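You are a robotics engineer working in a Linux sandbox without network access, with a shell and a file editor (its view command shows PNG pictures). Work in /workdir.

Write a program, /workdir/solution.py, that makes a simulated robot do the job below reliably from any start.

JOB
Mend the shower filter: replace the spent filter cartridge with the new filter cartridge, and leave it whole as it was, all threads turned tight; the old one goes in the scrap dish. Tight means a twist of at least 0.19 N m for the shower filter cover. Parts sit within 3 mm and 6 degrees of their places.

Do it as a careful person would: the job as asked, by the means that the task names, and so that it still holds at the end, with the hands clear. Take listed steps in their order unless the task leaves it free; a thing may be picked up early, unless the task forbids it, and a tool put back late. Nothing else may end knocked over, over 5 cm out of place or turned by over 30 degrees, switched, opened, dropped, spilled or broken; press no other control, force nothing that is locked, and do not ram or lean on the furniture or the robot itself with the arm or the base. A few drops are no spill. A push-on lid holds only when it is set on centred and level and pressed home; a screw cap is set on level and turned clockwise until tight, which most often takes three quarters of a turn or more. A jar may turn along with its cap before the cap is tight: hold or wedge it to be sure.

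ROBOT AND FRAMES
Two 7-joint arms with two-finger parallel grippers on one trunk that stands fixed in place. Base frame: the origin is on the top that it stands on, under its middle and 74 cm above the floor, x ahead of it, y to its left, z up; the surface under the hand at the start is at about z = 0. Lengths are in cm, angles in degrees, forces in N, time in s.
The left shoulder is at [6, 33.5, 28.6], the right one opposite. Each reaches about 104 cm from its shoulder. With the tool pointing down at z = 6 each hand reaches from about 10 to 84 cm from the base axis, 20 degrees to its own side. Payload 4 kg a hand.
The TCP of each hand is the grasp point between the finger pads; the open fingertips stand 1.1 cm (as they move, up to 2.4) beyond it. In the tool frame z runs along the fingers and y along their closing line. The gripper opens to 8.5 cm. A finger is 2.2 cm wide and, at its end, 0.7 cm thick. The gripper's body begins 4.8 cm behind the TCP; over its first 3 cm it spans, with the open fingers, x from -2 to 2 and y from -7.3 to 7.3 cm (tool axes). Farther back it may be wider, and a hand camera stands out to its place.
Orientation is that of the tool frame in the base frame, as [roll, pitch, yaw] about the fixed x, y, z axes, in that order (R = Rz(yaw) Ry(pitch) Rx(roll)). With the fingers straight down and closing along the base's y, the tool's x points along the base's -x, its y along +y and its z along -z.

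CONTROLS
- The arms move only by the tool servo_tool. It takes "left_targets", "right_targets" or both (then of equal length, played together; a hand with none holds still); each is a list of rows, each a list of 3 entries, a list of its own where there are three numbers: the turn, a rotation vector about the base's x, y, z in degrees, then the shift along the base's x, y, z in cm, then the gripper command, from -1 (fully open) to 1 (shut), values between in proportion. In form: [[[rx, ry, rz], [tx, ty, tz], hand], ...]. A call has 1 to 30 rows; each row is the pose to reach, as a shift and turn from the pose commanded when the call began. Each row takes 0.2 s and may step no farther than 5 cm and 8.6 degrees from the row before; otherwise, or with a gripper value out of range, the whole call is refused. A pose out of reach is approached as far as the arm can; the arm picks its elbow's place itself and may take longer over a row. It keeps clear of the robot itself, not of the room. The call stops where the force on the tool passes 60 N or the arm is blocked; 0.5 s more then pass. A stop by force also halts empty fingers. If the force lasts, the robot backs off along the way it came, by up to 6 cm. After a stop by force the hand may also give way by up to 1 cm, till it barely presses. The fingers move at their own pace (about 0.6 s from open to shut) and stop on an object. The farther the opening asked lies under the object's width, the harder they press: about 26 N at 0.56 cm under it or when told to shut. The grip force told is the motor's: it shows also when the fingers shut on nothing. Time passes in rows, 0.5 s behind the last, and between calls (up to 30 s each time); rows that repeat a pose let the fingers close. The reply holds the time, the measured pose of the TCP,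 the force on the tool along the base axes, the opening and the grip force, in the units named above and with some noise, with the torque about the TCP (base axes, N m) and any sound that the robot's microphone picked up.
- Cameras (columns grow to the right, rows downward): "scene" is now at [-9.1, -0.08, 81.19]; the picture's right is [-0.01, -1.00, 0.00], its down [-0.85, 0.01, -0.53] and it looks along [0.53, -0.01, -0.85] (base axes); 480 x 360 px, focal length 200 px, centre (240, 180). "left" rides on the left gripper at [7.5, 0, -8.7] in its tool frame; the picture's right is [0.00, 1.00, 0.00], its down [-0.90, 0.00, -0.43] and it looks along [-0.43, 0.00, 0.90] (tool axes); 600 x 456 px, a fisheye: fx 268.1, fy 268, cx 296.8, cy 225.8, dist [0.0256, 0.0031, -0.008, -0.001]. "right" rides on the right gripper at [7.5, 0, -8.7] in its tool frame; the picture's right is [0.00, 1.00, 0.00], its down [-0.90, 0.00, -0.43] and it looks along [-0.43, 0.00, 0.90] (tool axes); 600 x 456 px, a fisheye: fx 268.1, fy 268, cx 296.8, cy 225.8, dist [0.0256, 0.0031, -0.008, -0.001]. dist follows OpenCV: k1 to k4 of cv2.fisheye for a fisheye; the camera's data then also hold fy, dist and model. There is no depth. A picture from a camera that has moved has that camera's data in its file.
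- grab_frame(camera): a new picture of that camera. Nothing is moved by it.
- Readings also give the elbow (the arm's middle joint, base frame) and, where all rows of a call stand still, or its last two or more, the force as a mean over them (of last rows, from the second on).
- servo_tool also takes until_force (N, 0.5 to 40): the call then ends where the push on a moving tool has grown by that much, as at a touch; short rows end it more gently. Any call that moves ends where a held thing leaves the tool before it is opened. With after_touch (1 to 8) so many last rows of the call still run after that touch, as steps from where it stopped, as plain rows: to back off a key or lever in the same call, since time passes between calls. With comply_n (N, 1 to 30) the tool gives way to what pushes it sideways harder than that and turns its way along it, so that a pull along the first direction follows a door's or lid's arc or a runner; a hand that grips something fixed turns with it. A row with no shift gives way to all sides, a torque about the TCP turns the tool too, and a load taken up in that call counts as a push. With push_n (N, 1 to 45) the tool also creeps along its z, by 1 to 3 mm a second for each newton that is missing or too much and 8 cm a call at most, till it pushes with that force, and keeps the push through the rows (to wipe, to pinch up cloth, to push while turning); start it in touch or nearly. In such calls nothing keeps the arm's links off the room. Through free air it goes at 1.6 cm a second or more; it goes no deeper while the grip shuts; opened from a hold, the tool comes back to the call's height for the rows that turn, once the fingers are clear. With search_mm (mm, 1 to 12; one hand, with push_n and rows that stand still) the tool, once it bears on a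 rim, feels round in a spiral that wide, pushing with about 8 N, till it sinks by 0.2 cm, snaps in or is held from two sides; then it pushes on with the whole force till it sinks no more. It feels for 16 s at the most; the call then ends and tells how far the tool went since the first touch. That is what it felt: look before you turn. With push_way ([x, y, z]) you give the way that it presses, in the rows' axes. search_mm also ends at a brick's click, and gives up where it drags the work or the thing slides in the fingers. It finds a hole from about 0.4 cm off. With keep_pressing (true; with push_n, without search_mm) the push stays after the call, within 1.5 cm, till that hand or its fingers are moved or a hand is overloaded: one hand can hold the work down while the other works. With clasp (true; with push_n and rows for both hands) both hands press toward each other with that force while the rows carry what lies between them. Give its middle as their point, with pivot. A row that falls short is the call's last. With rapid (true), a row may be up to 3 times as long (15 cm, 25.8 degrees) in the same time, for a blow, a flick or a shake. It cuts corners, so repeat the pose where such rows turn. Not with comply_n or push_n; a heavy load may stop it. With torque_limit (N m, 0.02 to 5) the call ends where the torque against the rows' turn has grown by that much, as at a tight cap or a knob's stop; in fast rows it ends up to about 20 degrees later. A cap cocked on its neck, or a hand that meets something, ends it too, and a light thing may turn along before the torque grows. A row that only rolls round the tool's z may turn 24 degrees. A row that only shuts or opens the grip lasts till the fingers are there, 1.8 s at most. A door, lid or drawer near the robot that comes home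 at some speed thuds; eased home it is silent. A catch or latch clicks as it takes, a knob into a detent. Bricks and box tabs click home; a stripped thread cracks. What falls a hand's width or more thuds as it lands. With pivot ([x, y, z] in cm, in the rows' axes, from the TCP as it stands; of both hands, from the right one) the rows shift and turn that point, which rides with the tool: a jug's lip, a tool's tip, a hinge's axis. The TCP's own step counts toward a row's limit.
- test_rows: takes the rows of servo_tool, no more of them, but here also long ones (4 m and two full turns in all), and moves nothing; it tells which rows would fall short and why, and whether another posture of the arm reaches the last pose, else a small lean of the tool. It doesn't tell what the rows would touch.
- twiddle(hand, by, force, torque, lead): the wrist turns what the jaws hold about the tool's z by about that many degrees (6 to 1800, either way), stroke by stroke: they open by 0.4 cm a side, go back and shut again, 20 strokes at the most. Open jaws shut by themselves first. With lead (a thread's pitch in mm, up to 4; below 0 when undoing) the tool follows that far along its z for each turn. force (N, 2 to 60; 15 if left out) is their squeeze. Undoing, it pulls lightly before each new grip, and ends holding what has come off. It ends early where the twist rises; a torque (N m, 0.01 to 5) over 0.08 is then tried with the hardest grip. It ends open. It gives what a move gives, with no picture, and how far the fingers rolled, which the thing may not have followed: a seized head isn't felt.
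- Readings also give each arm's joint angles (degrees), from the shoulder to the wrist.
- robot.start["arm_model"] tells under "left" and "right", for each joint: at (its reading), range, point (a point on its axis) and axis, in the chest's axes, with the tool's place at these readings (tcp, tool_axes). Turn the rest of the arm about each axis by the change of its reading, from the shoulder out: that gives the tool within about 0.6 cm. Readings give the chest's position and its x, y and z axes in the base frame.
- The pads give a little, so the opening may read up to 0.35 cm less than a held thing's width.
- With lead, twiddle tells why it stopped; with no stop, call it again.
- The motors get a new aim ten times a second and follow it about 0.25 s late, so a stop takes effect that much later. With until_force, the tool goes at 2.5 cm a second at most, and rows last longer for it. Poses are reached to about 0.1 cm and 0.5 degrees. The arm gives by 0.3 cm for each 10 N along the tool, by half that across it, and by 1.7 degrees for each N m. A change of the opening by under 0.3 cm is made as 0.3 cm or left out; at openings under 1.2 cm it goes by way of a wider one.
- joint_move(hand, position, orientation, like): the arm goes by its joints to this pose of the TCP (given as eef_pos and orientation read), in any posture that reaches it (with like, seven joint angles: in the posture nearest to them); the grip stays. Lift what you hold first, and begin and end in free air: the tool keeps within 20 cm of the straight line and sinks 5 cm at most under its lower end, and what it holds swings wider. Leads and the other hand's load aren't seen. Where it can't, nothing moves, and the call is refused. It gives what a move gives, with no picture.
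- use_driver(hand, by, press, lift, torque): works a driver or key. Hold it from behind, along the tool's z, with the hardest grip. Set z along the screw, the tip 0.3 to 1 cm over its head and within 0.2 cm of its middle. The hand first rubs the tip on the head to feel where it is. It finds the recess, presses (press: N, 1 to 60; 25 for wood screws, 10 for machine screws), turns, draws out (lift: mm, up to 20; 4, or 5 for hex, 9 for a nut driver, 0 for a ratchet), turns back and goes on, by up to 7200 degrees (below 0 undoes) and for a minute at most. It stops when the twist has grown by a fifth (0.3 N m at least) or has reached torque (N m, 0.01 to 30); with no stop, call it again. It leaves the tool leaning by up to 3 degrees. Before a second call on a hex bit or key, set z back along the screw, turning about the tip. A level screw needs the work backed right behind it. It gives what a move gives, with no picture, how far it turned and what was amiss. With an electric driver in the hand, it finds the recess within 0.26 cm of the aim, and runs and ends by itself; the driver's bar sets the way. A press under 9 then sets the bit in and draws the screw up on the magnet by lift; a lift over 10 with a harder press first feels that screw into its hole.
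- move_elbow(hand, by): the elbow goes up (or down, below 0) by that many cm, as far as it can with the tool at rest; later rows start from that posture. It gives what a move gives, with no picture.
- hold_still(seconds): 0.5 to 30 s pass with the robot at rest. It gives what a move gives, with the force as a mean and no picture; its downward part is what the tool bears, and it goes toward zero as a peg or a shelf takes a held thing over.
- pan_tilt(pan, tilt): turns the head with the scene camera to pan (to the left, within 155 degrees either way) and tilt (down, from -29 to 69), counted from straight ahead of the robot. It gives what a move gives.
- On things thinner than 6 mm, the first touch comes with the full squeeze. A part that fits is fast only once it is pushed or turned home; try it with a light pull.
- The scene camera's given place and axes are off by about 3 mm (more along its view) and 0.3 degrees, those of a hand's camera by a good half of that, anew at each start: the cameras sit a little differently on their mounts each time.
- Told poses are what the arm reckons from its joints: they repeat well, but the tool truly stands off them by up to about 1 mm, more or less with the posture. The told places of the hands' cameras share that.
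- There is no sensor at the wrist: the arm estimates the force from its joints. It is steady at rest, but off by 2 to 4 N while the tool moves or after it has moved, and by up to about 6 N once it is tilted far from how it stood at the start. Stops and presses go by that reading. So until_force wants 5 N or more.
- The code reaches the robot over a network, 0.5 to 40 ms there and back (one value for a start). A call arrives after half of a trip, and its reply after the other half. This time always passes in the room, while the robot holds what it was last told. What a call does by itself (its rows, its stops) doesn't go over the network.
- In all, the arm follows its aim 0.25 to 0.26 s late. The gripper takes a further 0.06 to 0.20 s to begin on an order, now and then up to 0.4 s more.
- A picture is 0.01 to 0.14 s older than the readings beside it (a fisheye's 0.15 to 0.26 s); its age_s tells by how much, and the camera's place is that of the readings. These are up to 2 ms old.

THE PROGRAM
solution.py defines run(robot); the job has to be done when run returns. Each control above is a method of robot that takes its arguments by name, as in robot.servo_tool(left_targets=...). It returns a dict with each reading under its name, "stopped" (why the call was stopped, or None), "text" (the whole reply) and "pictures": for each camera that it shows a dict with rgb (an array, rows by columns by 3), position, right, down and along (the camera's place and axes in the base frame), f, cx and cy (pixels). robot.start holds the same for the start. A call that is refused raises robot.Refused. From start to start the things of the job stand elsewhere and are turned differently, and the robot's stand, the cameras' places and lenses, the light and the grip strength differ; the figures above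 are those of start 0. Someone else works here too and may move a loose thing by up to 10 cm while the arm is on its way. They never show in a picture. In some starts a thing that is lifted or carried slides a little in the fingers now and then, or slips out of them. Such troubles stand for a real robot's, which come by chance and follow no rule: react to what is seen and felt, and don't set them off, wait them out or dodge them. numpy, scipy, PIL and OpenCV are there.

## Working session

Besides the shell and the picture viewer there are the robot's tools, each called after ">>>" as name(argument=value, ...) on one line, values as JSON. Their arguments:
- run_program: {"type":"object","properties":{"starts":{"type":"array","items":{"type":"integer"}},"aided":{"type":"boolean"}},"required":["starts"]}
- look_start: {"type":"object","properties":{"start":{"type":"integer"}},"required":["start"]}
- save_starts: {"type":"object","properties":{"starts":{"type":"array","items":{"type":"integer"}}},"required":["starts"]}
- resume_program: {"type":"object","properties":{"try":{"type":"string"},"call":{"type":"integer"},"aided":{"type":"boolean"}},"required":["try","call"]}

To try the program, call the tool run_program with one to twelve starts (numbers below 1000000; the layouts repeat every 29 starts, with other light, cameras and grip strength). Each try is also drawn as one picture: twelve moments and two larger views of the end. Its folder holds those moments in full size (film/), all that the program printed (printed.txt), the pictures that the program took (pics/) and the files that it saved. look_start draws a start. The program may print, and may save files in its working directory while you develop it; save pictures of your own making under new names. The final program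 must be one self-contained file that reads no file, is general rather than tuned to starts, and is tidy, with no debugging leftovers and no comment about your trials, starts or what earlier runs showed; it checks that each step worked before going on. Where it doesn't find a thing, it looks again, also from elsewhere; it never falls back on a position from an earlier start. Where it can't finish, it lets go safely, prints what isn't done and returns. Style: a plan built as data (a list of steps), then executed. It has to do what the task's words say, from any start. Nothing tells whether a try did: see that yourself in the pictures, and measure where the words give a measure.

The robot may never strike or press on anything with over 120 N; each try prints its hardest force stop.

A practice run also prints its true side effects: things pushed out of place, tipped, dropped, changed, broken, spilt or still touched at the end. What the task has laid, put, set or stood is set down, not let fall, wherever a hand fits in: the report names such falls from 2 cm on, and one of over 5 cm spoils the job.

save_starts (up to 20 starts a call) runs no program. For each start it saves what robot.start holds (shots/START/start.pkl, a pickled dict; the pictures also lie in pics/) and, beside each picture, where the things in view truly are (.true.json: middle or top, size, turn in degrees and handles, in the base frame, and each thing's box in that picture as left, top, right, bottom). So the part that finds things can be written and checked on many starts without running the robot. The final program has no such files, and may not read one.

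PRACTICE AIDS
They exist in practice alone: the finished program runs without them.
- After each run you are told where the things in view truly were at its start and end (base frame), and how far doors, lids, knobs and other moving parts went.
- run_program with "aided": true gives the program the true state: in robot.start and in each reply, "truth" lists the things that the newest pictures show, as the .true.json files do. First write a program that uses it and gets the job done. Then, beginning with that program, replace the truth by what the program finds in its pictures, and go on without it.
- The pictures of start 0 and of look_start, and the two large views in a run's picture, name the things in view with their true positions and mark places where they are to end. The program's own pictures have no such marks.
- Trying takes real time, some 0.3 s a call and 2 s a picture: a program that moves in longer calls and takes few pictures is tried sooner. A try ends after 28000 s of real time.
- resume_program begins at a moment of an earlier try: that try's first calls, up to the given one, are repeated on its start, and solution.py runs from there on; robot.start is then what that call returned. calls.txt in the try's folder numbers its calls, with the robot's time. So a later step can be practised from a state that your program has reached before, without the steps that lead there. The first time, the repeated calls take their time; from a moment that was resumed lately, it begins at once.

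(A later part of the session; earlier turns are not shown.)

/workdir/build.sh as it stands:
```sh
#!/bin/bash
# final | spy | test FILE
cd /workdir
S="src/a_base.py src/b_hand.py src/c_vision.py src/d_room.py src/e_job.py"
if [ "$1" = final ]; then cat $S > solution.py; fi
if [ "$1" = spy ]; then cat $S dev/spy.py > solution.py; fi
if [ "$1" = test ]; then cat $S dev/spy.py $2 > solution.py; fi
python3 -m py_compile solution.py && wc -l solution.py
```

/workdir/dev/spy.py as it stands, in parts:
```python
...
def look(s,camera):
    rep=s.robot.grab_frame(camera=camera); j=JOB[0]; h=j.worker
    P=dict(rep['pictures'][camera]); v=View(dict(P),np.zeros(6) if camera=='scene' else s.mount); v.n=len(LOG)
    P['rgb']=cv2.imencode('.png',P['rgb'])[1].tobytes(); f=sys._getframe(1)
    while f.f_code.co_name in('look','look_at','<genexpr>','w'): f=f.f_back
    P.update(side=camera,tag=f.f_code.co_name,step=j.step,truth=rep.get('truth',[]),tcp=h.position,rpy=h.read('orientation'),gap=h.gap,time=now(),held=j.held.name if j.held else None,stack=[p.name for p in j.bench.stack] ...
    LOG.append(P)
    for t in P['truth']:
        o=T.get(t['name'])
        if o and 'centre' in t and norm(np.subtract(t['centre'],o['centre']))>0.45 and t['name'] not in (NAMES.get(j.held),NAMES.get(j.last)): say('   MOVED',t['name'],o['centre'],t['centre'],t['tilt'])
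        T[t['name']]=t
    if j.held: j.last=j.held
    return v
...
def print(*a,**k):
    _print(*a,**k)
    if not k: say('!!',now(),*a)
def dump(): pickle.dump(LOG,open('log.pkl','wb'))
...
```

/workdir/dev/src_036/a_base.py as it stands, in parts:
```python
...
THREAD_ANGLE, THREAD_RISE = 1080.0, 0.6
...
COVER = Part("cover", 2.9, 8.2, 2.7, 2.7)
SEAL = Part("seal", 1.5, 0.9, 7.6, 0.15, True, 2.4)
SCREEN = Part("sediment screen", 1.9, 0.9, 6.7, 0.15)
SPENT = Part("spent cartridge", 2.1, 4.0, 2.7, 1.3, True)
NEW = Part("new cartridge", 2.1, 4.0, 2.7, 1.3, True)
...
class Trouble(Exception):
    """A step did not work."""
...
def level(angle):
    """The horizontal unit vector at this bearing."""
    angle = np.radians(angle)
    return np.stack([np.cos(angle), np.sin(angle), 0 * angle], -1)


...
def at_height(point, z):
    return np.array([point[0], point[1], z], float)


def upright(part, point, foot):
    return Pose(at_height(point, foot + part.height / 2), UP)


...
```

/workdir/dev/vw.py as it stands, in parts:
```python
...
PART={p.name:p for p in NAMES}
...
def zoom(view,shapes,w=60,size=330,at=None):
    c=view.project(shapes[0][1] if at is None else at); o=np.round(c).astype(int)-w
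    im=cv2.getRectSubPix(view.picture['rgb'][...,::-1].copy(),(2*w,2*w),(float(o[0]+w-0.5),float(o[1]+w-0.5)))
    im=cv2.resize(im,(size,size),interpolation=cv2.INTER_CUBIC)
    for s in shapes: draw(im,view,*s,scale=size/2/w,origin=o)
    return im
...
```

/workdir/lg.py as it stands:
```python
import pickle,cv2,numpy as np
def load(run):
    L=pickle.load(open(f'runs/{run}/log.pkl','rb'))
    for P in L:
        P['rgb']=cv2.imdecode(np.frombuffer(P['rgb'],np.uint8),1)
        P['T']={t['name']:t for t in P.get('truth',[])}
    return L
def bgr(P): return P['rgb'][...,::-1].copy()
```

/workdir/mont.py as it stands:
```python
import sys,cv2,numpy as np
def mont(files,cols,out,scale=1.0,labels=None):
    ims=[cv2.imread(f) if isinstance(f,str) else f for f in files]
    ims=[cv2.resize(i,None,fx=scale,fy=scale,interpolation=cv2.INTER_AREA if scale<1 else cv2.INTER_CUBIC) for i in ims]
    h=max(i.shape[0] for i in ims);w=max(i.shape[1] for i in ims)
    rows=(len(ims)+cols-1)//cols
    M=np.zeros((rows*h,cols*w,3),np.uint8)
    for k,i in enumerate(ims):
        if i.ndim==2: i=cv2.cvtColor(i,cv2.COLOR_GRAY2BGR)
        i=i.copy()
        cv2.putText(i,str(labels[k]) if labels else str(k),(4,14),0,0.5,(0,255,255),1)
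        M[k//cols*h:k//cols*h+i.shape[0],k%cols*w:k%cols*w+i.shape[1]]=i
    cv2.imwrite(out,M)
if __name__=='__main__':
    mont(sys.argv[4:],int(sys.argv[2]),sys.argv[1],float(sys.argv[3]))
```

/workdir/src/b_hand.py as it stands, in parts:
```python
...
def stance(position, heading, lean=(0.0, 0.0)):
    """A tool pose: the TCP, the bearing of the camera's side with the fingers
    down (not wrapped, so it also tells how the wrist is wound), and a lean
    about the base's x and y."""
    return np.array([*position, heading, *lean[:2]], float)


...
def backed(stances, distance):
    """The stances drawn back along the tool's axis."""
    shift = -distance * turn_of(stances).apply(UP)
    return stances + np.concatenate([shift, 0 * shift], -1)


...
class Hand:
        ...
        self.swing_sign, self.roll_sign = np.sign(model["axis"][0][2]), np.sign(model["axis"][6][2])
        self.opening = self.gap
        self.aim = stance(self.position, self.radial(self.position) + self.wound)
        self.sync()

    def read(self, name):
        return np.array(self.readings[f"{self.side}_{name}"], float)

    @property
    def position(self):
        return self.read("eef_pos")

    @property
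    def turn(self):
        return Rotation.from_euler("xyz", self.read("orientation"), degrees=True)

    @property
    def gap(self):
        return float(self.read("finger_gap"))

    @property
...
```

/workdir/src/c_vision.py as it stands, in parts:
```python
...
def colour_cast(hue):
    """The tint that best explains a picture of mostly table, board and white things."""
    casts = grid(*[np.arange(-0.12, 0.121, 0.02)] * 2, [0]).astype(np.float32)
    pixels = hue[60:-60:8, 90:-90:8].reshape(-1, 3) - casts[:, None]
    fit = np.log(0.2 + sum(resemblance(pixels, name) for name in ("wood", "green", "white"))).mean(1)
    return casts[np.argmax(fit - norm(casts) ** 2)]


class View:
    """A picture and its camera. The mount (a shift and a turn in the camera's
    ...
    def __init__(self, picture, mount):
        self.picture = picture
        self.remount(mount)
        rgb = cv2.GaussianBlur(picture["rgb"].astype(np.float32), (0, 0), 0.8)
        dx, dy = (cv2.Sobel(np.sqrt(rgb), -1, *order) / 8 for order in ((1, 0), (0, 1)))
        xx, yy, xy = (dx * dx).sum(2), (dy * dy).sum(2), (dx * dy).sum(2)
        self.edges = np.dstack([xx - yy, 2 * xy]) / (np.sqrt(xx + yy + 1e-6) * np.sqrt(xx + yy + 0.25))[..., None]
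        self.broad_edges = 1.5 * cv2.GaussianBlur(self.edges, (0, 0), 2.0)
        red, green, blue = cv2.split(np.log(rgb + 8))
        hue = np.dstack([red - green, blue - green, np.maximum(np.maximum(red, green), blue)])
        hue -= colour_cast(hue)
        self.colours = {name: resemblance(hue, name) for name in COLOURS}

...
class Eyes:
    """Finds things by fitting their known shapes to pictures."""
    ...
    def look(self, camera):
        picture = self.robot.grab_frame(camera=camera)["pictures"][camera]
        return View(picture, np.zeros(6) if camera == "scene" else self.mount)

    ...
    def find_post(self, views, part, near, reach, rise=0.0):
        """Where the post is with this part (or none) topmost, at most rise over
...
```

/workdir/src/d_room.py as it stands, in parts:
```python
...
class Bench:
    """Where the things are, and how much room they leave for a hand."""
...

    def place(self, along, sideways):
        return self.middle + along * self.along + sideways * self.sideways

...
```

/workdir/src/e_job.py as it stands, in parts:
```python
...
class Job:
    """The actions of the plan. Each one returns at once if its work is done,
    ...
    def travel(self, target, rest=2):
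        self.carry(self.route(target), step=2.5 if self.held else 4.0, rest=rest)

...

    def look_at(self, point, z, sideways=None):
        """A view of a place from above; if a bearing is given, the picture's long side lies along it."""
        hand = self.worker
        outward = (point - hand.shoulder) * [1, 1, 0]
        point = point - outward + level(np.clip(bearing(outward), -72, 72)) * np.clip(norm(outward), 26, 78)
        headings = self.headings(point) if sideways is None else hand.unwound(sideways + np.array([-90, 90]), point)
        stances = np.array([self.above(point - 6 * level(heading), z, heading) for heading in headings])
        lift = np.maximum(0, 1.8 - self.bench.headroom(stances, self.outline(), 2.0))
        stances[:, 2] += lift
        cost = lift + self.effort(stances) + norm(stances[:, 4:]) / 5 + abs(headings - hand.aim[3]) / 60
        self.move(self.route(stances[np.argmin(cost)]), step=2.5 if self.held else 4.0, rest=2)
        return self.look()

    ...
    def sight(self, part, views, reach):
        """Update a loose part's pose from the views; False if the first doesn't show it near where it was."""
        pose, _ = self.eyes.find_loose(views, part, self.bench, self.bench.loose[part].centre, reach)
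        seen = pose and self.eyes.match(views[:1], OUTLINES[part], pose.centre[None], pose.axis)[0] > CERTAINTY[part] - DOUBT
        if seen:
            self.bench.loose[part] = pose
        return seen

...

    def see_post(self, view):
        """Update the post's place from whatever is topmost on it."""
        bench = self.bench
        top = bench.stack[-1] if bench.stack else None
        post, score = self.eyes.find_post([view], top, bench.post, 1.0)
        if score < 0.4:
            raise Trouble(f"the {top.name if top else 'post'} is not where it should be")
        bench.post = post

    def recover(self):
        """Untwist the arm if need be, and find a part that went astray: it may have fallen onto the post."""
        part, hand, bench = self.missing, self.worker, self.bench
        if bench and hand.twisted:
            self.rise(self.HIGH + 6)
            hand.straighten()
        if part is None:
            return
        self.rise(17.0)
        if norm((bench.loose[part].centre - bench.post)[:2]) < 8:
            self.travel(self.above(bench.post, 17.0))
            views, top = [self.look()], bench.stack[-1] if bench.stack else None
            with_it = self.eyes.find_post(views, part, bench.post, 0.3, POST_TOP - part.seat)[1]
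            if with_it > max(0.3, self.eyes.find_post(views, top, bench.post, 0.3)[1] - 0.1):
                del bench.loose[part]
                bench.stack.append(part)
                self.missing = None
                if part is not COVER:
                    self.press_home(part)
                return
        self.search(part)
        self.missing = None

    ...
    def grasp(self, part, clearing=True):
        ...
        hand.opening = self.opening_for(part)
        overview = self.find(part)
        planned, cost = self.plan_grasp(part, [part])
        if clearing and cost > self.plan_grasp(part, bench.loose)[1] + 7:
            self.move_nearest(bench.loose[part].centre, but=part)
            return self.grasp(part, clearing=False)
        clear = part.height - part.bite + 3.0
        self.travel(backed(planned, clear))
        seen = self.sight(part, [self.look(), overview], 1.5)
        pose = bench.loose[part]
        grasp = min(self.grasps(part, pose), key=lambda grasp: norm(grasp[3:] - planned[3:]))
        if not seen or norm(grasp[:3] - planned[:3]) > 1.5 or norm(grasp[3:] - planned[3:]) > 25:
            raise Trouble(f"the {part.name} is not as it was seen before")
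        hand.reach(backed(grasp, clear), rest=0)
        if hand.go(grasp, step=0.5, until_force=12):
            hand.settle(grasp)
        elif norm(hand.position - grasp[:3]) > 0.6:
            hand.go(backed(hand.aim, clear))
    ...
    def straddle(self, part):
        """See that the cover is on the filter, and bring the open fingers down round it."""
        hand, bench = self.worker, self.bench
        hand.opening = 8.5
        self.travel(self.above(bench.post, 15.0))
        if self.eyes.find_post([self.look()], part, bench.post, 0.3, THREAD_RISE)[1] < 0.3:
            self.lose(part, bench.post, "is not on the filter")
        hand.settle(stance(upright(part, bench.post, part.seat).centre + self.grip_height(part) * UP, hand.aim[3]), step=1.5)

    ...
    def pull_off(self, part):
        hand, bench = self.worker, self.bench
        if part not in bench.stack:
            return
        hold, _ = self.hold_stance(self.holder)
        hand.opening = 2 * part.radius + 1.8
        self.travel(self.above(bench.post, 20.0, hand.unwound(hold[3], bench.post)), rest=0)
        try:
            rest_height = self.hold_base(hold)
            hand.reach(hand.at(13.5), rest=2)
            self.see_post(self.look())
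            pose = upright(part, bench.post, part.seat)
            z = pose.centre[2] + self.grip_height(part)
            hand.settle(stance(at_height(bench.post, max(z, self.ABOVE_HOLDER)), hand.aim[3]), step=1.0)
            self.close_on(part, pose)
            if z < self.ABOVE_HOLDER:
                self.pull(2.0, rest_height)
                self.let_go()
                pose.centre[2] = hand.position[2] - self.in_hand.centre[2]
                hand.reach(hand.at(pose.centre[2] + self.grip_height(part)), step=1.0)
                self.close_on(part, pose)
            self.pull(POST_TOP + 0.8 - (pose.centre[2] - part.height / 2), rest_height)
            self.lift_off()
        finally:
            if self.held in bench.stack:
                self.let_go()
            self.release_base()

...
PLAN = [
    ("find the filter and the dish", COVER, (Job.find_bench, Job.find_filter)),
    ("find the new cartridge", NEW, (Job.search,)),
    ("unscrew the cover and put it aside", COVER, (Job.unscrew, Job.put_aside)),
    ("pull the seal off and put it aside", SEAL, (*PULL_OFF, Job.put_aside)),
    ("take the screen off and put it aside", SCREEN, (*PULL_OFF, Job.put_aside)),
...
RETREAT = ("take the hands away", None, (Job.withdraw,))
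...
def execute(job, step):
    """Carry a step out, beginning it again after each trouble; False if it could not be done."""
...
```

```bash
cd /workdir; cat > dev/t_hang.py <<'E'


def run(robot):
    job=Job(robot); job.step='t'; job.worker,job.holder=job.hands[::-1]
    B=job.bench=Bench(np.array([37.6,-1.1,0]),90.,np.array([39.4,22.9,0]),[h.shoulder for h in job.hands]); B.post=np.array([40.12,-19.15,0])
    B.easel=np.array([25.6,4,0]),91.,3.5
    B.loose[SPENT]=upright(SPENT,[39.7,22.7],1.3); B.stack=[NEW,SCREEN,SEAL]; B.loose[COVER]=upright(COVER,[38.9,-18],0.9); job.missing=COVER
    job.eyes.mount=np.array([-0.06,0.12,0.15,0.13,-0.07,0.07]); job.threaded=0
    execute(job,PLAN[-2]); execute(job,RETREAT); dump()
E
./build.sh test dev/t_hang.py
```

```text
1648 solution.py
```

>>> resume_program(try="runs/037_start5", call=347, aided=true)

```text
start 5: the program ran to its end; ended at 621 s after 76 calls; force stops 0; side effects: none; picture: runs/038_start5/film.png
truly, at the start (base frame, cm): new filter cartridge middle [35.2, -3.1, 2.9], turned 161.0 degrees; shower filter cover middle [39.9, -19.0, 6.8], turned 90.0 degrees; scrap top [39.3, 23.0, 1.3], turned 90.0 degrees; scrap dish middle [39.3, 23.0, 2.2], turned 90.0 degrees; shower filter work board middle [37.5, -1.0, 0.9], turned 90.0 degrees; shower filter leaflet middle [16.0, 3.9, 13.3], turned 91.0 degrees; shower filter base middle [39.9, -19.0, 4.8], turned 90.0 degrees
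truly, at the end (base frame, cm): new filter cartridge middle [40.0, -19.1, 4.7], turned 159.0 degrees; shower filter cover middle [40.0, -19.1, 6.8], turned 116.0 degrees; spent filter cartridge middle [39.7, 22.7, 3.3], turned 152.0 degrees; scrap top [39.4, 22.9, 1.3], turned 90.0 degrees; shower filter base middle [40.0, -19.1, 4.8], turned 89.0 degrees; shower filter work board middle [37.6, -1.1, 0.9], turned 90.0 degrees; shower filter leaflet middle [16.0, 3.9, 13.3], turned 91.0 degrees
```

```bash
cd /workdir; grep -v find_dish runs/038_start5/trace.txt | cut -c1-200; grep -v find_dish runs/037_start25/trace.txt | cut -c1-200 | sed -n '/DROP spent/,/== fit the new/p' | head -50;  grep -v find_dish runs/037_start25/trace.txt | cut -c1-200 | sed -n '/== put the screen/,/== put the seal/p'
```

```text
== screw the cover on tight 493.7
   495.8 #0 find_post<recover cover [ 39.91 -19.64] 0.23 err [-0.09 -0.44 -4.8 ] tilt 0
   495.8 #0 find_post<recover seal [ 41.02 -19.46] 0.01 err [ 1.02 -0.26 -4.8 ] tilt 0
   498.2 #1 find_loose<search cover n1 [ 37.94 -17.03   8.91] tilt 43 dir 139 s 0.69 err [ 0.04  0.07 -0.29] tilt 44
   503.7 #2 find_loose<search cover n2 [ 37.92 -17.07   9.02] tilt 44 dir 139 s 0.65 err [ 0.02  0.03 -0.18] tilt 44
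   505.8 #3 find_loose<refresh cover n1 [ 37.94 -17.08   9.15] tilt 44 dir 139 s 0.68 err [ 0.04  0.02 -0.05] tilt 44
   505.8 #3 find_loose<sight cover n1 [ 37.94 -17.08   9.15] tilt 44 dir 139 s 0.68 err [ 0.04  0.02 -0.05] tilt 44
   512.8 #4 find_loose<sight cover n2 [ 37.92 -17.09   9.18] tilt 43 dir 139 s 0.67 err [ 0.02  0.01 -0.02] tilt 44
   522.1 #4 close_on<grasp cover gap 5.77 force 26 at [ 37.66 -16.84   9.87 139.04 -19.66 -22.66]
   522.1 #5 find_held<see_held cover free [-0.1  -0.    0.77] pitch 13 s 0.54 was [-0.01 -0.    0.75] true (array([-0.19,  0.06,  0.72]), 43)
   523.6 #6 find_held<see_held cover free [-0.12 -0.    0.78] pitch 13 s 0.59 was [-0.1  -0.    0.77] true (array([-0.15,  0.07,  0.73]), 43)
   523.6 #6 free_spot<pick_up [34.  -9.1] 135
   529.3 #6 feel_down<set_down True over 0.03
   532.0 #7 find_loose<sight cover n1 [33.98 -8.97  5.  ] tilt 0 dir 0 s 0.75 err [0.08 0.13 0.  ] tilt 0
   533.8 #8 find_loose<refresh cover n1 [34.01 -9.    5.  ] tilt 0 dir 0 s 0.74 err [0.11 0.1  0.  ] tilt 0
   533.8 #8 find_loose<sight cover n1 [34. -9.  5.] tilt 0 dir 0 s 0.74 err [0.1 0.1 0. ] tilt 0
   537.0 #9 find_loose<sight cover n2 [33.99 -9.    5.  ] tilt 0 dir 0 s 0.72 err [0.09 0.1  0.  ] tilt 0
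   545.2 #9 close_on<grasp cover gap 5.77 force 26 at [ 33.99  -9.     5.54 135.    -0.     0.  ]
   545.2 #10 find_held<seen_offset cover x [-0.05 -0.    0.6 ] pitch 0 s 0.47 was [0.01 0.   0.6 ] true (array([-0.  ,  0.07,  0.5 ]), 0)
   546.7 #11 find_held<seen_offset cover x [-0.08 -0.    0.6 ] pitch 0 s 0.55 was [0.01 0.   0.6 ] true (array([-0.04,  0.06,  0.5 ]), 0)
   549.7 #12 find_held<seen_offset cover x [-0.09 -0.    0.6 ] pitch 0 s 0.53 was [0.01 0.   0.6 ] true (array([-0.02,  0.07,  0.55]), 0)
   549.7 #12 find_post<see_post seal [ 40.04 -19.04] 0.87 err [ 0.04  0.16 -4.8 ] tilt 0
   551.4 #13 find_held<seen_offset cover x [-0.08 -0.    0.6 ] pitch 0 s 0.56 was [0.01 0.   0.6 ] true (array([-0.03,  0.05,  0.51]), 0)
   557.2 #13 feel_down<put_on True over -0.06
   561.3 #14 find_post<straddle cover [ 40.14 -19.  ] 0.71 err [ 0.04  0.1  -4.8 ] tilt 0
   573.0 #14 stroke<tighten -285 T -0.09 grip 26 gap 5.81
   584.0 #14 stroke<tighten -285 T -0.06 grip 26 gap 5.77
   594.8 #14 stroke<tighten -285 T -0.03 grip 26 gap 5.77
   605.7 #14 stroke<tighten -285 T 0.19 grip 24 gap 5.71
   612.8 #14 stroke<tighten -90 T 0.27 grip 27 gap 5.81
   618.8 #14 feel_down<tighten True over 0.03
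== take the hands away 619.5
!! DROP spent cartridge travel [ 65.24 -10.05  10.74 -55.73   3.11   0.43]
!! 308.5 pull the spent cartridge off and put it in the dish: the spent cartridge slipped out of the fingers
   312.4 #32 find_loose<search spent cartridge n1 [ 68.31 -16.08   3.4 ] tilt 90 dir 90 s 0.51 err [-1.19 -0.38  0.  ] tilt 90
   314.9 #33 find_loose<search spent cartridge n2 [ 68.34 -16.06   3.4 ] tilt 90 dir 91 s 0.38 err [-2.86 -0.36  0.  ] tilt 90
   314.9 #33 find_loose<search spent cartridge n1 [38.18 -8.77  3.66] tilt 28 dir -17 s 0.39 err [-33.02   6.93   0.26] tilt 90
   319.4 #34 find_loose<search spent cartridge n1 [ 71.25 -15.93   3.4 ] tilt 90 dir 90 s 0.48 err [ 1.25 -0.23  0.  ] tilt 90
   321.7 #35 find_loose<search spent cartridge n2 [ 71.12 -15.97   3.4 ] tilt 90 dir 92 s 0.38 err [ 3.02 -0.27  0.  ] tilt 90
   321.7 #35 find_loose<search spent cartridge n1 [ 60.91 -13.03   2.9 ] tilt 0 dir 0 s 0.19 err [-7.19  2.67 -0.5 ] tilt 90
   326.2 #36 find_loose<search spent cartridge n1 [105.68 -34.03   1.87] tilt 67 dir -118 s 0.32 err [ 39.28 -18.33  -1.53] tilt 90
   332.6 #37 find_loose<search spent cartridge n1 [46.5 -7.5  2.9] tilt 0 dir 0 s 0.25 err [-19.9   8.2  -0.5] tilt 90
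   339.5 #38 find_loose<search spent cartridge n1 [ 66.26 -15.94   2.05] tilt 75 dir -97 s 0.39 err [-0.04 -0.24 -1.35] tilt 90
   342.5 #39 find_loose<search spent cartridge n1 [38.6  -9.89  2.9 ] tilt 0 dir 0 s 0.25 err [-32.6    5.81  -0.5 ] tilt 90
   345.4 #40 find_loose<search spent cartridge n1 [  2.34 -45.85   2.1 ] tilt 90 dir 95 s 0.34 err [-63.76 -30.15  -1.3 ] tilt 90
   348.9 #41 find_loose<search spent cartridge n1 [34.61 -9.12  2.9 ] tilt 0 dir 0 s 0.27 err [-36.49   6.58  -0.5 ] tilt 90
   351.4 #42 find_loose<search spent cartridge n1 [33.87 -7.05  2.9 ] tilt 0 dir 0 s 0.43 err [-37.23   8.65  -0.5 ] tilt 90
   354.8 #43 find_loose<search spent cartridge n1 [ 41.28 -14.32   2.9 ] tilt 0 dir 0 s 0.24 err [-28.32   1.38  -0.5 ] tilt 90
!! 354.8 pull the spent cartridge off and put it in the dish: the spent cartridge was not found
   359.6 #44 find_loose<search spent cartridge n1 [ 71.16 -16.11   3.4 ] tilt 90 dir 91 s 0.53 err [ 0.66 -0.41  0.  ] tilt 90
   361.9 #45 find_loose<search spent cartridge n2 [ 71.16 -16.09   3.4 ] tilt 90 dir 91 s 0.47 err [ 2.46 -0.39  0.  ] tilt 90
   361.9 #45 find_loose<search spent cartridge n1 [38.8  -9.02  2.9 ] tilt 0 dir 0 s 0.25 err [-29.9    6.68  -0.5 ] tilt 90
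   366.0 #46 find_loose<search spent cartridge n1 [ 60.97 -12.39   2.9 ] tilt 0 dir 0 s 0.19 err [-9.23  3.31 -0.5 ] tilt 90
   370.2 #47 find_loose<search spent cartridge n1 [105.08 -26.04   2.1 ] tilt 90 dir 86 s 0.23 err [ 34.48 -10.34  -1.3 ] tilt 90
   376.5 #48 find_loose<search spent cartridge n1 [44.96 -7.95  3.37] tilt 36 dir 21 s 0.34 err [-26.14   7.75  -0.03] tilt 90
   383.4 #49 find_loose<search spent cartridge n1 [ 68.94 -16.08   3.4 ] tilt 90 dir 91 s 0.39 err [ 1.74 -0.38  0.  ] tilt 90
   386.3 #50 find_loose<search spent cartridge n1 [ 65.08 -15.89   3.67] tilt 83 dir -91 s 0.50 err [-1.82 -0.19  0.27] tilt 90
   389.4 #51 find_loose<search spent cartridge n2 [ 60.76 -17.35   2.9 ] tilt 0 dir 0 s 0.16 err [-9.54 -1.65 -0.5 ] tilt 90
   389.4 #51 find_loose<search spent cartridge n1 [104.32 -34.26   1.8 ] tilt 38 dir -11 s 0.36 err [ 34.02 -18.56  -1.6 ] tilt 90
   392.7 #52 find_loose<search spent cartridge n1 [  2.25 -45.84   2.1 ] tilt 90 dir 96 s 0.35 err [-64.85 -30.14  -1.3 ] tilt 90
   396.1 #53 find_loose<search spent cartridge n1 [ 53.93 -12.39   2.9 ] tilt 0 dir 0 s 0.33 err [-13.27   3.31  -0.5 ] tilt 90
   398.7 #54 find_loose<search spent cartridge n1 [33.88 -7.14  2.9 ] tilt 0 dir 0 s 0.43 err [-33.32   8.56  -0.5 ] tilt 90
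   402.2 #55 find_loose<search spent cartridge n1 [ 41.36 -14.36   2.9 ] tilt 0 dir 0 s 0.24 err [-27.54   1.34  -0.5 ] tilt 90
   406.2 #56 find_loose<refresh new cartridge n1 [ 42.77 -10.93   2.9 ] tilt 0 dir 0 s 0.84 err [-0.03 -0.13  0.  ] tilt 0
   406.2 #56 find_loose<refresh cover n1 [ 55.7  -12.28   5.  ] tilt 0 dir 0 s 0.67 err [ 0.1  -0.08  0.  ] tilt 0
   406.2 #56 find_loose<refresh spent cartridge n1 [ 71.03 -16.16   3.4 ] tilt 90 dir 88 s 0.47 err [ 0.23 -0.46  0.  ] tilt 90
   406.2 #56 find_loose<sight spent cartridge n1 [ 71.04 -16.16   3.4 ] tilt 90 dir 88 s 0.47 err [ 0.24 -0.46  0.  ] tilt 90
== fit the new cartridge 406.2
== put the screen back 460.7
   MOVED spent filter cartridge [69.6, -15.7, 3.4] [66.8, -15.8, 3.4] 90
   462.6 #64 find_loose<refresh cover n1 [ 55.69 -12.21   5.  ] tilt 0 dir 0 s 0.48 err [ 0.09 -0.01  0.  ] tilt 0
   462.6 #64 find_loose<refresh seal n1 [ 37.65 -16.07   1.35] tilt 0 dir 0 s 0.88 err [ 0.15 -0.17 -0.05] tilt 180
   462.6 #64 find_loose<refresh sediment screen n1 [36.17 -8.91  1.35] tilt 0 dir 0 s 0.85 err [ 0.07 -0.11 -0.05] tilt 0
   462.6 #64 find_loose<sight sediment screen n1 [36.17 -8.91  1.35] tilt 0 dir 0 s 0.85 err [ 0.07 -0.11 -0.05] tilt 0
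   MOVED spent filter cartridge [66.8, -15.8, 3.4] [65.4, -15.8, 3.4] 90
   466.5 #65 find_loose<sight sediment screen n2 [36.16 -8.88  1.35] tilt 0 dir 0 s 0.79 err [ 0.06 -0.08 -0.05] tilt 0
   472.5 #65 close_on<grasp sediment screen gap 3.71 force 24 at [  36.16   -8.88    3.32 -104.67    0.      0.  ]
   472.5 #66 find_held<seen_offset sediment screen x [-0.02 -0.    1.97] pitch 0 s 0.82 was [-0.01 -0.    1.97] true (array([-0.06,  0.05,  1.92]), 0)
   MOVED spent filter cartridge [65.4, -15.8, 3.4] [71.2, -15.8, 3.4] 90
   474.0 #67 find_held<seen_offset sediment screen x [-0.05 -0.    1.97] pitch 0 s 0.75 was [-0.01 -0.    1.97] true (array([-0.11,  0.02,  1.95]), 0)
   MOVED spent filter cartridge [71.2, -15.8, 3.4] [69.8, -15.8, 3.4] 90
   476.4 #68 find_held<seen_offset sediment screen x [-0.05 -0.    1.97] pitch 0 s 0.72 was [-0.01 -0.    1.97] true (array([-0.09,  0.08,  1.94]), 0)
   476.4 #68 find_post<see_post new cartridge [ 26.35 -14.83] 0.81 err [ 0.15 -0.13 -4.8 ] tilt 0
   MOVED spent filter cartridge [69.8, -15.8, 3.4] [70.7, -15.8, 3.4] 90
   478.2 #69 find_held<seen_offset sediment screen x [-0.03 -0.    1.97] pitch 0 s 0.72 was [-0.01 -0.    1.97] true (array([-0.1 ,  0.1 ,  1.95]), 0)
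   483.8 #69 feel_down<put_on True over -0.01
   492.1 #69 feel_down<press_home True over 0.01
   496.4 #69 push_down<press_home over 0.49
   MOVED spent filter cartridge [70.7, -15.8, 3.4] [65.8, -15.8, 3.4] 90
   498.2 #70 find_post<see_post sediment screen [ 26.33 -14.83] 0.33 err [ 0.13 -0.13 -4.8 ] tilt 0
!! 498.2 put the screen back: the sediment screen is not where it should be
   502.6 #70 feel_down<press_home True over 0.01
   505.9 #70 push_down<press_home over 0.49
   MOVED spent filter cartridge [65.8, -15.8, 3.4] [70.7, -15.8, 3.4] 90
   507.7 #71 find_post<see_post sediment screen [ 26.32 -14.86] 0.46 err [ 0.12 -0.06 -4.8 ] tilt 0
== put the seal back 507.7
```

```bash
cd /workdir; for p in "sediment screen" "seal" "new cartridge" "spent cartridge" "None"; do echo "$p: $(grep -H "find_post<see_post $p \[" runs/03[1-8]*/trace.txt | sed -E 's/^runs\/([^/]*).*#([0-9]+) find_post.*\] (-?[0-9.]+) err.*/\3:\1#\2/' | sort -n | head -9 | tr '\n' ' ')"; done; echo straddle; grep -H "find_post<straddle" runs/03[1-8]*/trace.txt | sed -E 's/^runs\/([^/]*).*#([0-9]+) find_post.*\] (-?[0-9.]+) err.*/\3:\1#\2/' | sort -n | head -9 | tr '\n' ' '
cat > dev/h3.py <<'E'
exec(open('/workdir/dev/vw.py').read())
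L=load('037_start25')
ims=[]
for n in (20,21,22,70,71,74,75,76):
    P=L[n]; v=View(P,P['mount']); print(n,P['tag'],P['stack'])
    ims.append(zoom(v,[],w=50,at=np.array([26.2,-14.8,7.5])))
cv2.imwrite('/workdir/v/h1.png',np.vstack([np.hstack(ims[:4]),np.hstack(ims[4:])]))
E
python3 dev/h3.py
```

```text
sediment screen: 0.33:037_start25#70 0.46:037_start25#71 0.53:036_start25#25 0.55:037_start25#25 0.60:032_start28#16 0.62:033_start14#131 0.64:037_start11#39 0.64:037_start14#31 0.66:037_start6#68 
seal: 0.51:036_start26#73 0.73:033_start12#19 0.75:032_start19#51 0.75:033_start26#22 0.75:033_start26#88 0.78:032_start17#12 0.78:032_start28#12 0.78:037_start11#12 0.78:037_start12#19 
new cartridge: 0.59:037_start6#52 0.61:037_start25#63 0.66:037_start11#32 0.67:033_start26#72 0.69:036_start27#47 0.71:036_start26#54 0.72:033_start12#39 0.72:033_start18#48 0.73:031_start1#30 
spent cartridge: 0.65:032_start28#20 0.70:036_start11#20 0.71:033_start14#135 0.72:036_start25#29 0.72:037_start14#35 0.72:037_start5#22 0.73:031_start1#20 0.73:037_start25#29 0.74:033_start12#27 
None: 0.71:032_start19#28 0.74:036_start26#52 0.77:037_start6#41 0.80:036_start11#28 0.80:037_start6#28 0.81:037_start5#32 0.83:032_start28#30 0.84:033_start21#29 0.85:033_start26#70 
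straddle
-0.03:033_start25#13 0.35:032_start19#8 0.39:036_start25#8 0.39:037_start25#8 0.51:033_start12#8 0.51:036_start18#8 0.52:037_start12#8 0.53:031_start6#8 0.53:033_start18#8 20 grasp ['spent cartridge', 'sediment screen']
21 grasp ['spent cartridge', 'sediment screen']
22 grasp ['spent cartridge', 'sediment screen']
70 press_home ['new cartridge', 'sediment screen']
71 press_home ['new cartridge', 'sediment screen']
74 grasp ['new cartridge', 'sediment screen']
75 grasp ['new cartridge', 'sediment screen']
76 aim_at_post ['new cartridge', 'sediment screen']
```

View /workdir/v/h1.png

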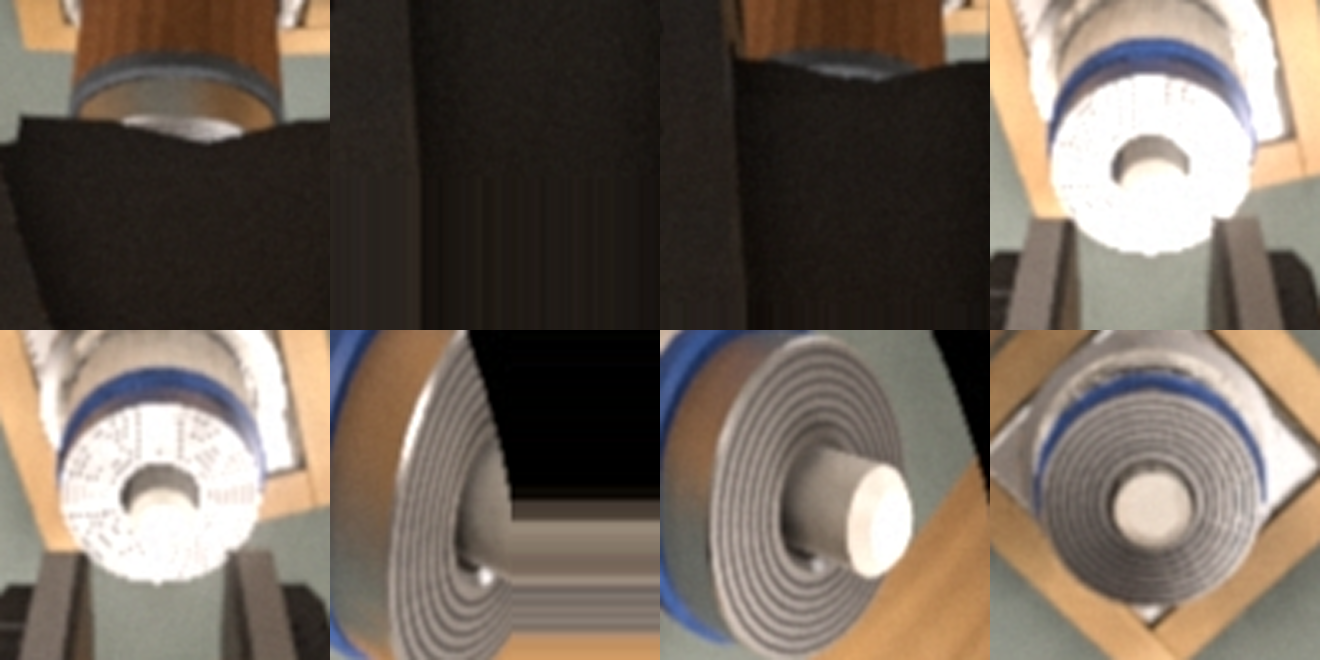

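```bash
cd /workdir; python3 - <<'E'
def sub(f,a,b):
    s=open(f).read(); assert s.count(a)==1,(f,a,s.count(a)); open(f,'w').write(s.replace(a,b))
V='src/c_vision.py'; J='src/e_job.py'
sub(V,'''        hue -= colour_cast(hue)
''','''        hue -= colour_cast(hue) * np.clip((252 - rgb.min(2, keepdims=True)) / 25, 0, 1)     # glare has no tint
''')
sub(J,'''    def look_at(self, point, z, sideways=None):''','''    def views(self, first=None):
        """A view from where the worker is and, as long as more are asked for, others from beside it."""
        yield first or self.look()
        start = self.worker.aim
        for side in (90, -90):
            self.travel(backed(start, 4.0) + stance(5.0 * level(start[3] + side), 0))
            view = self.look()
            self.travel(start, rest=0)
            yield view

    def look_at(self, point, z, sideways=None):''')
sub(J,'''    def see_post(self, view):
        """Update the post's place from whatever is topmost on it."""
        bench = self.bench
        top = bench.stack[-1] if bench.stack else None
        post, score = self.eyes.find_post([view], top, bench.post, 1.0)
        if score < 0.4:
            raise Trouble(f"the {top.name if top else 'post'} is not where it should be")
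        bench.post = post
''','''    def see_post(self, first=None):
        """Update the post's place from whatever is topmost on it."""
        bench = self.bench
        for view in self.views(first):
            post, score = self.eyes.find_post([view], bench.topmost, bench.post, 1.0)
            if score > 0.42:
                bench.post = post
                return
        raise Trouble("the filter does not look as it should")
''')
sub(J,'''            views, top = [self.look()], bench.stack[-1] if bench.stack else None
''','''            views = [self.look()]
''')
sub(J,'''self.eyes.find_post(views, top, bench.post, 0.3)''','''self.eyes.find_post(views, bench.topmost, bench.post, 0.3)''')
sub('src/d_room.py','''    def place(self, along, sideways):''','''    @property
    def topmost(self):
        return self.stack[-1] if self.stack else None

    def place(self, along, sideways):''')
sub(J,'''        seen = self.sight(part, [self.look(), overview], 1.5)
''','''        seen = any(self.sight(part, [view, overview], 1.5) for view in self.views())
''')
sub(J,'''        if self.eyes.find_post([self.look()], part, bench.post, 0.3, THREAD_RISE)[1] < 0.3:
''','''        if not any(self.eyes.find_post([view], part, bench.post, 0.3, THREAD_RISE)[1] > 0.33 for view in self.views()):
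''')
s=open(J).read(); s=s.replace('self.see_post(self.look())','self.see_post()'); open(J,'w').write(s)
E
sed -i "s/in('look','look_at','<genexpr>','w')/in('look','look_at','views','<genexpr>','w')/" dev/spy.py
cat > dev/h4.py <<'E'
exec(open('/workdir/dev/vw.py').read())
E=Eyes(None)
for run,ns in (('037_start25',(8,25,63,70,71)),('036_start25',(8,25)),('032_start19',(8,)),('036_start26',(73,)),('037_start6',(52,)),('032_start28',(16,))):
    L=load(run)
    for n in ns:
        P=L[n]; T={}
        for Q in L[:n+1]: T.update(Q['T'])
        post=at_height(T['shower filter base']['centre'],0); v=View(P,P['mount']); top=PART[P['stack'][-1]]
        r=E.find_post([v],top,post,1.0,0.6*(top is COVER)); print(run,n,top.name,r[0]-post,'%.2f'%r[1], v.colours['steel'].dtype)
E
python3 dev/h4.py
```

```text
037_start25 8 cover [ 0.143 -0.07   0.   ] 0.56 float32
037_start25 25 sediment screen [ 0.174 -0.149  0.   ] 0.64 float32
037_start25 63 new cartridge [ 0.117 -0.26   0.   ] 0.64 float32
037_start25 70 sediment screen [ 0.133 -0.131  0.   ] 0.59 float32
037_start25 71 sediment screen [ 0.111 -0.064  0.   ] 0.60 float32
036_start25 8 cover [ 0.091 -0.161  0.   ] 0.56 float32
036_start25 25 sediment screen [ 0.077 -0.141  0.   ] 0.65 float32
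032_start19 8 cover [ 0.196 -0.078  0.   ] 0.51 float32
036_start26 73 seal [-0.088  0.08   0.   ] 0.53 float32
037_start6 52 new cartridge [-0.004  0.153  0.   ] 0.59 float32
032_start28 16 sediment screen [-0.141 -0.015  0.   ] 0.67 float32
```

```bash
cd /workdir; ./build.sh spy
```

```text
1654 solution.py
```

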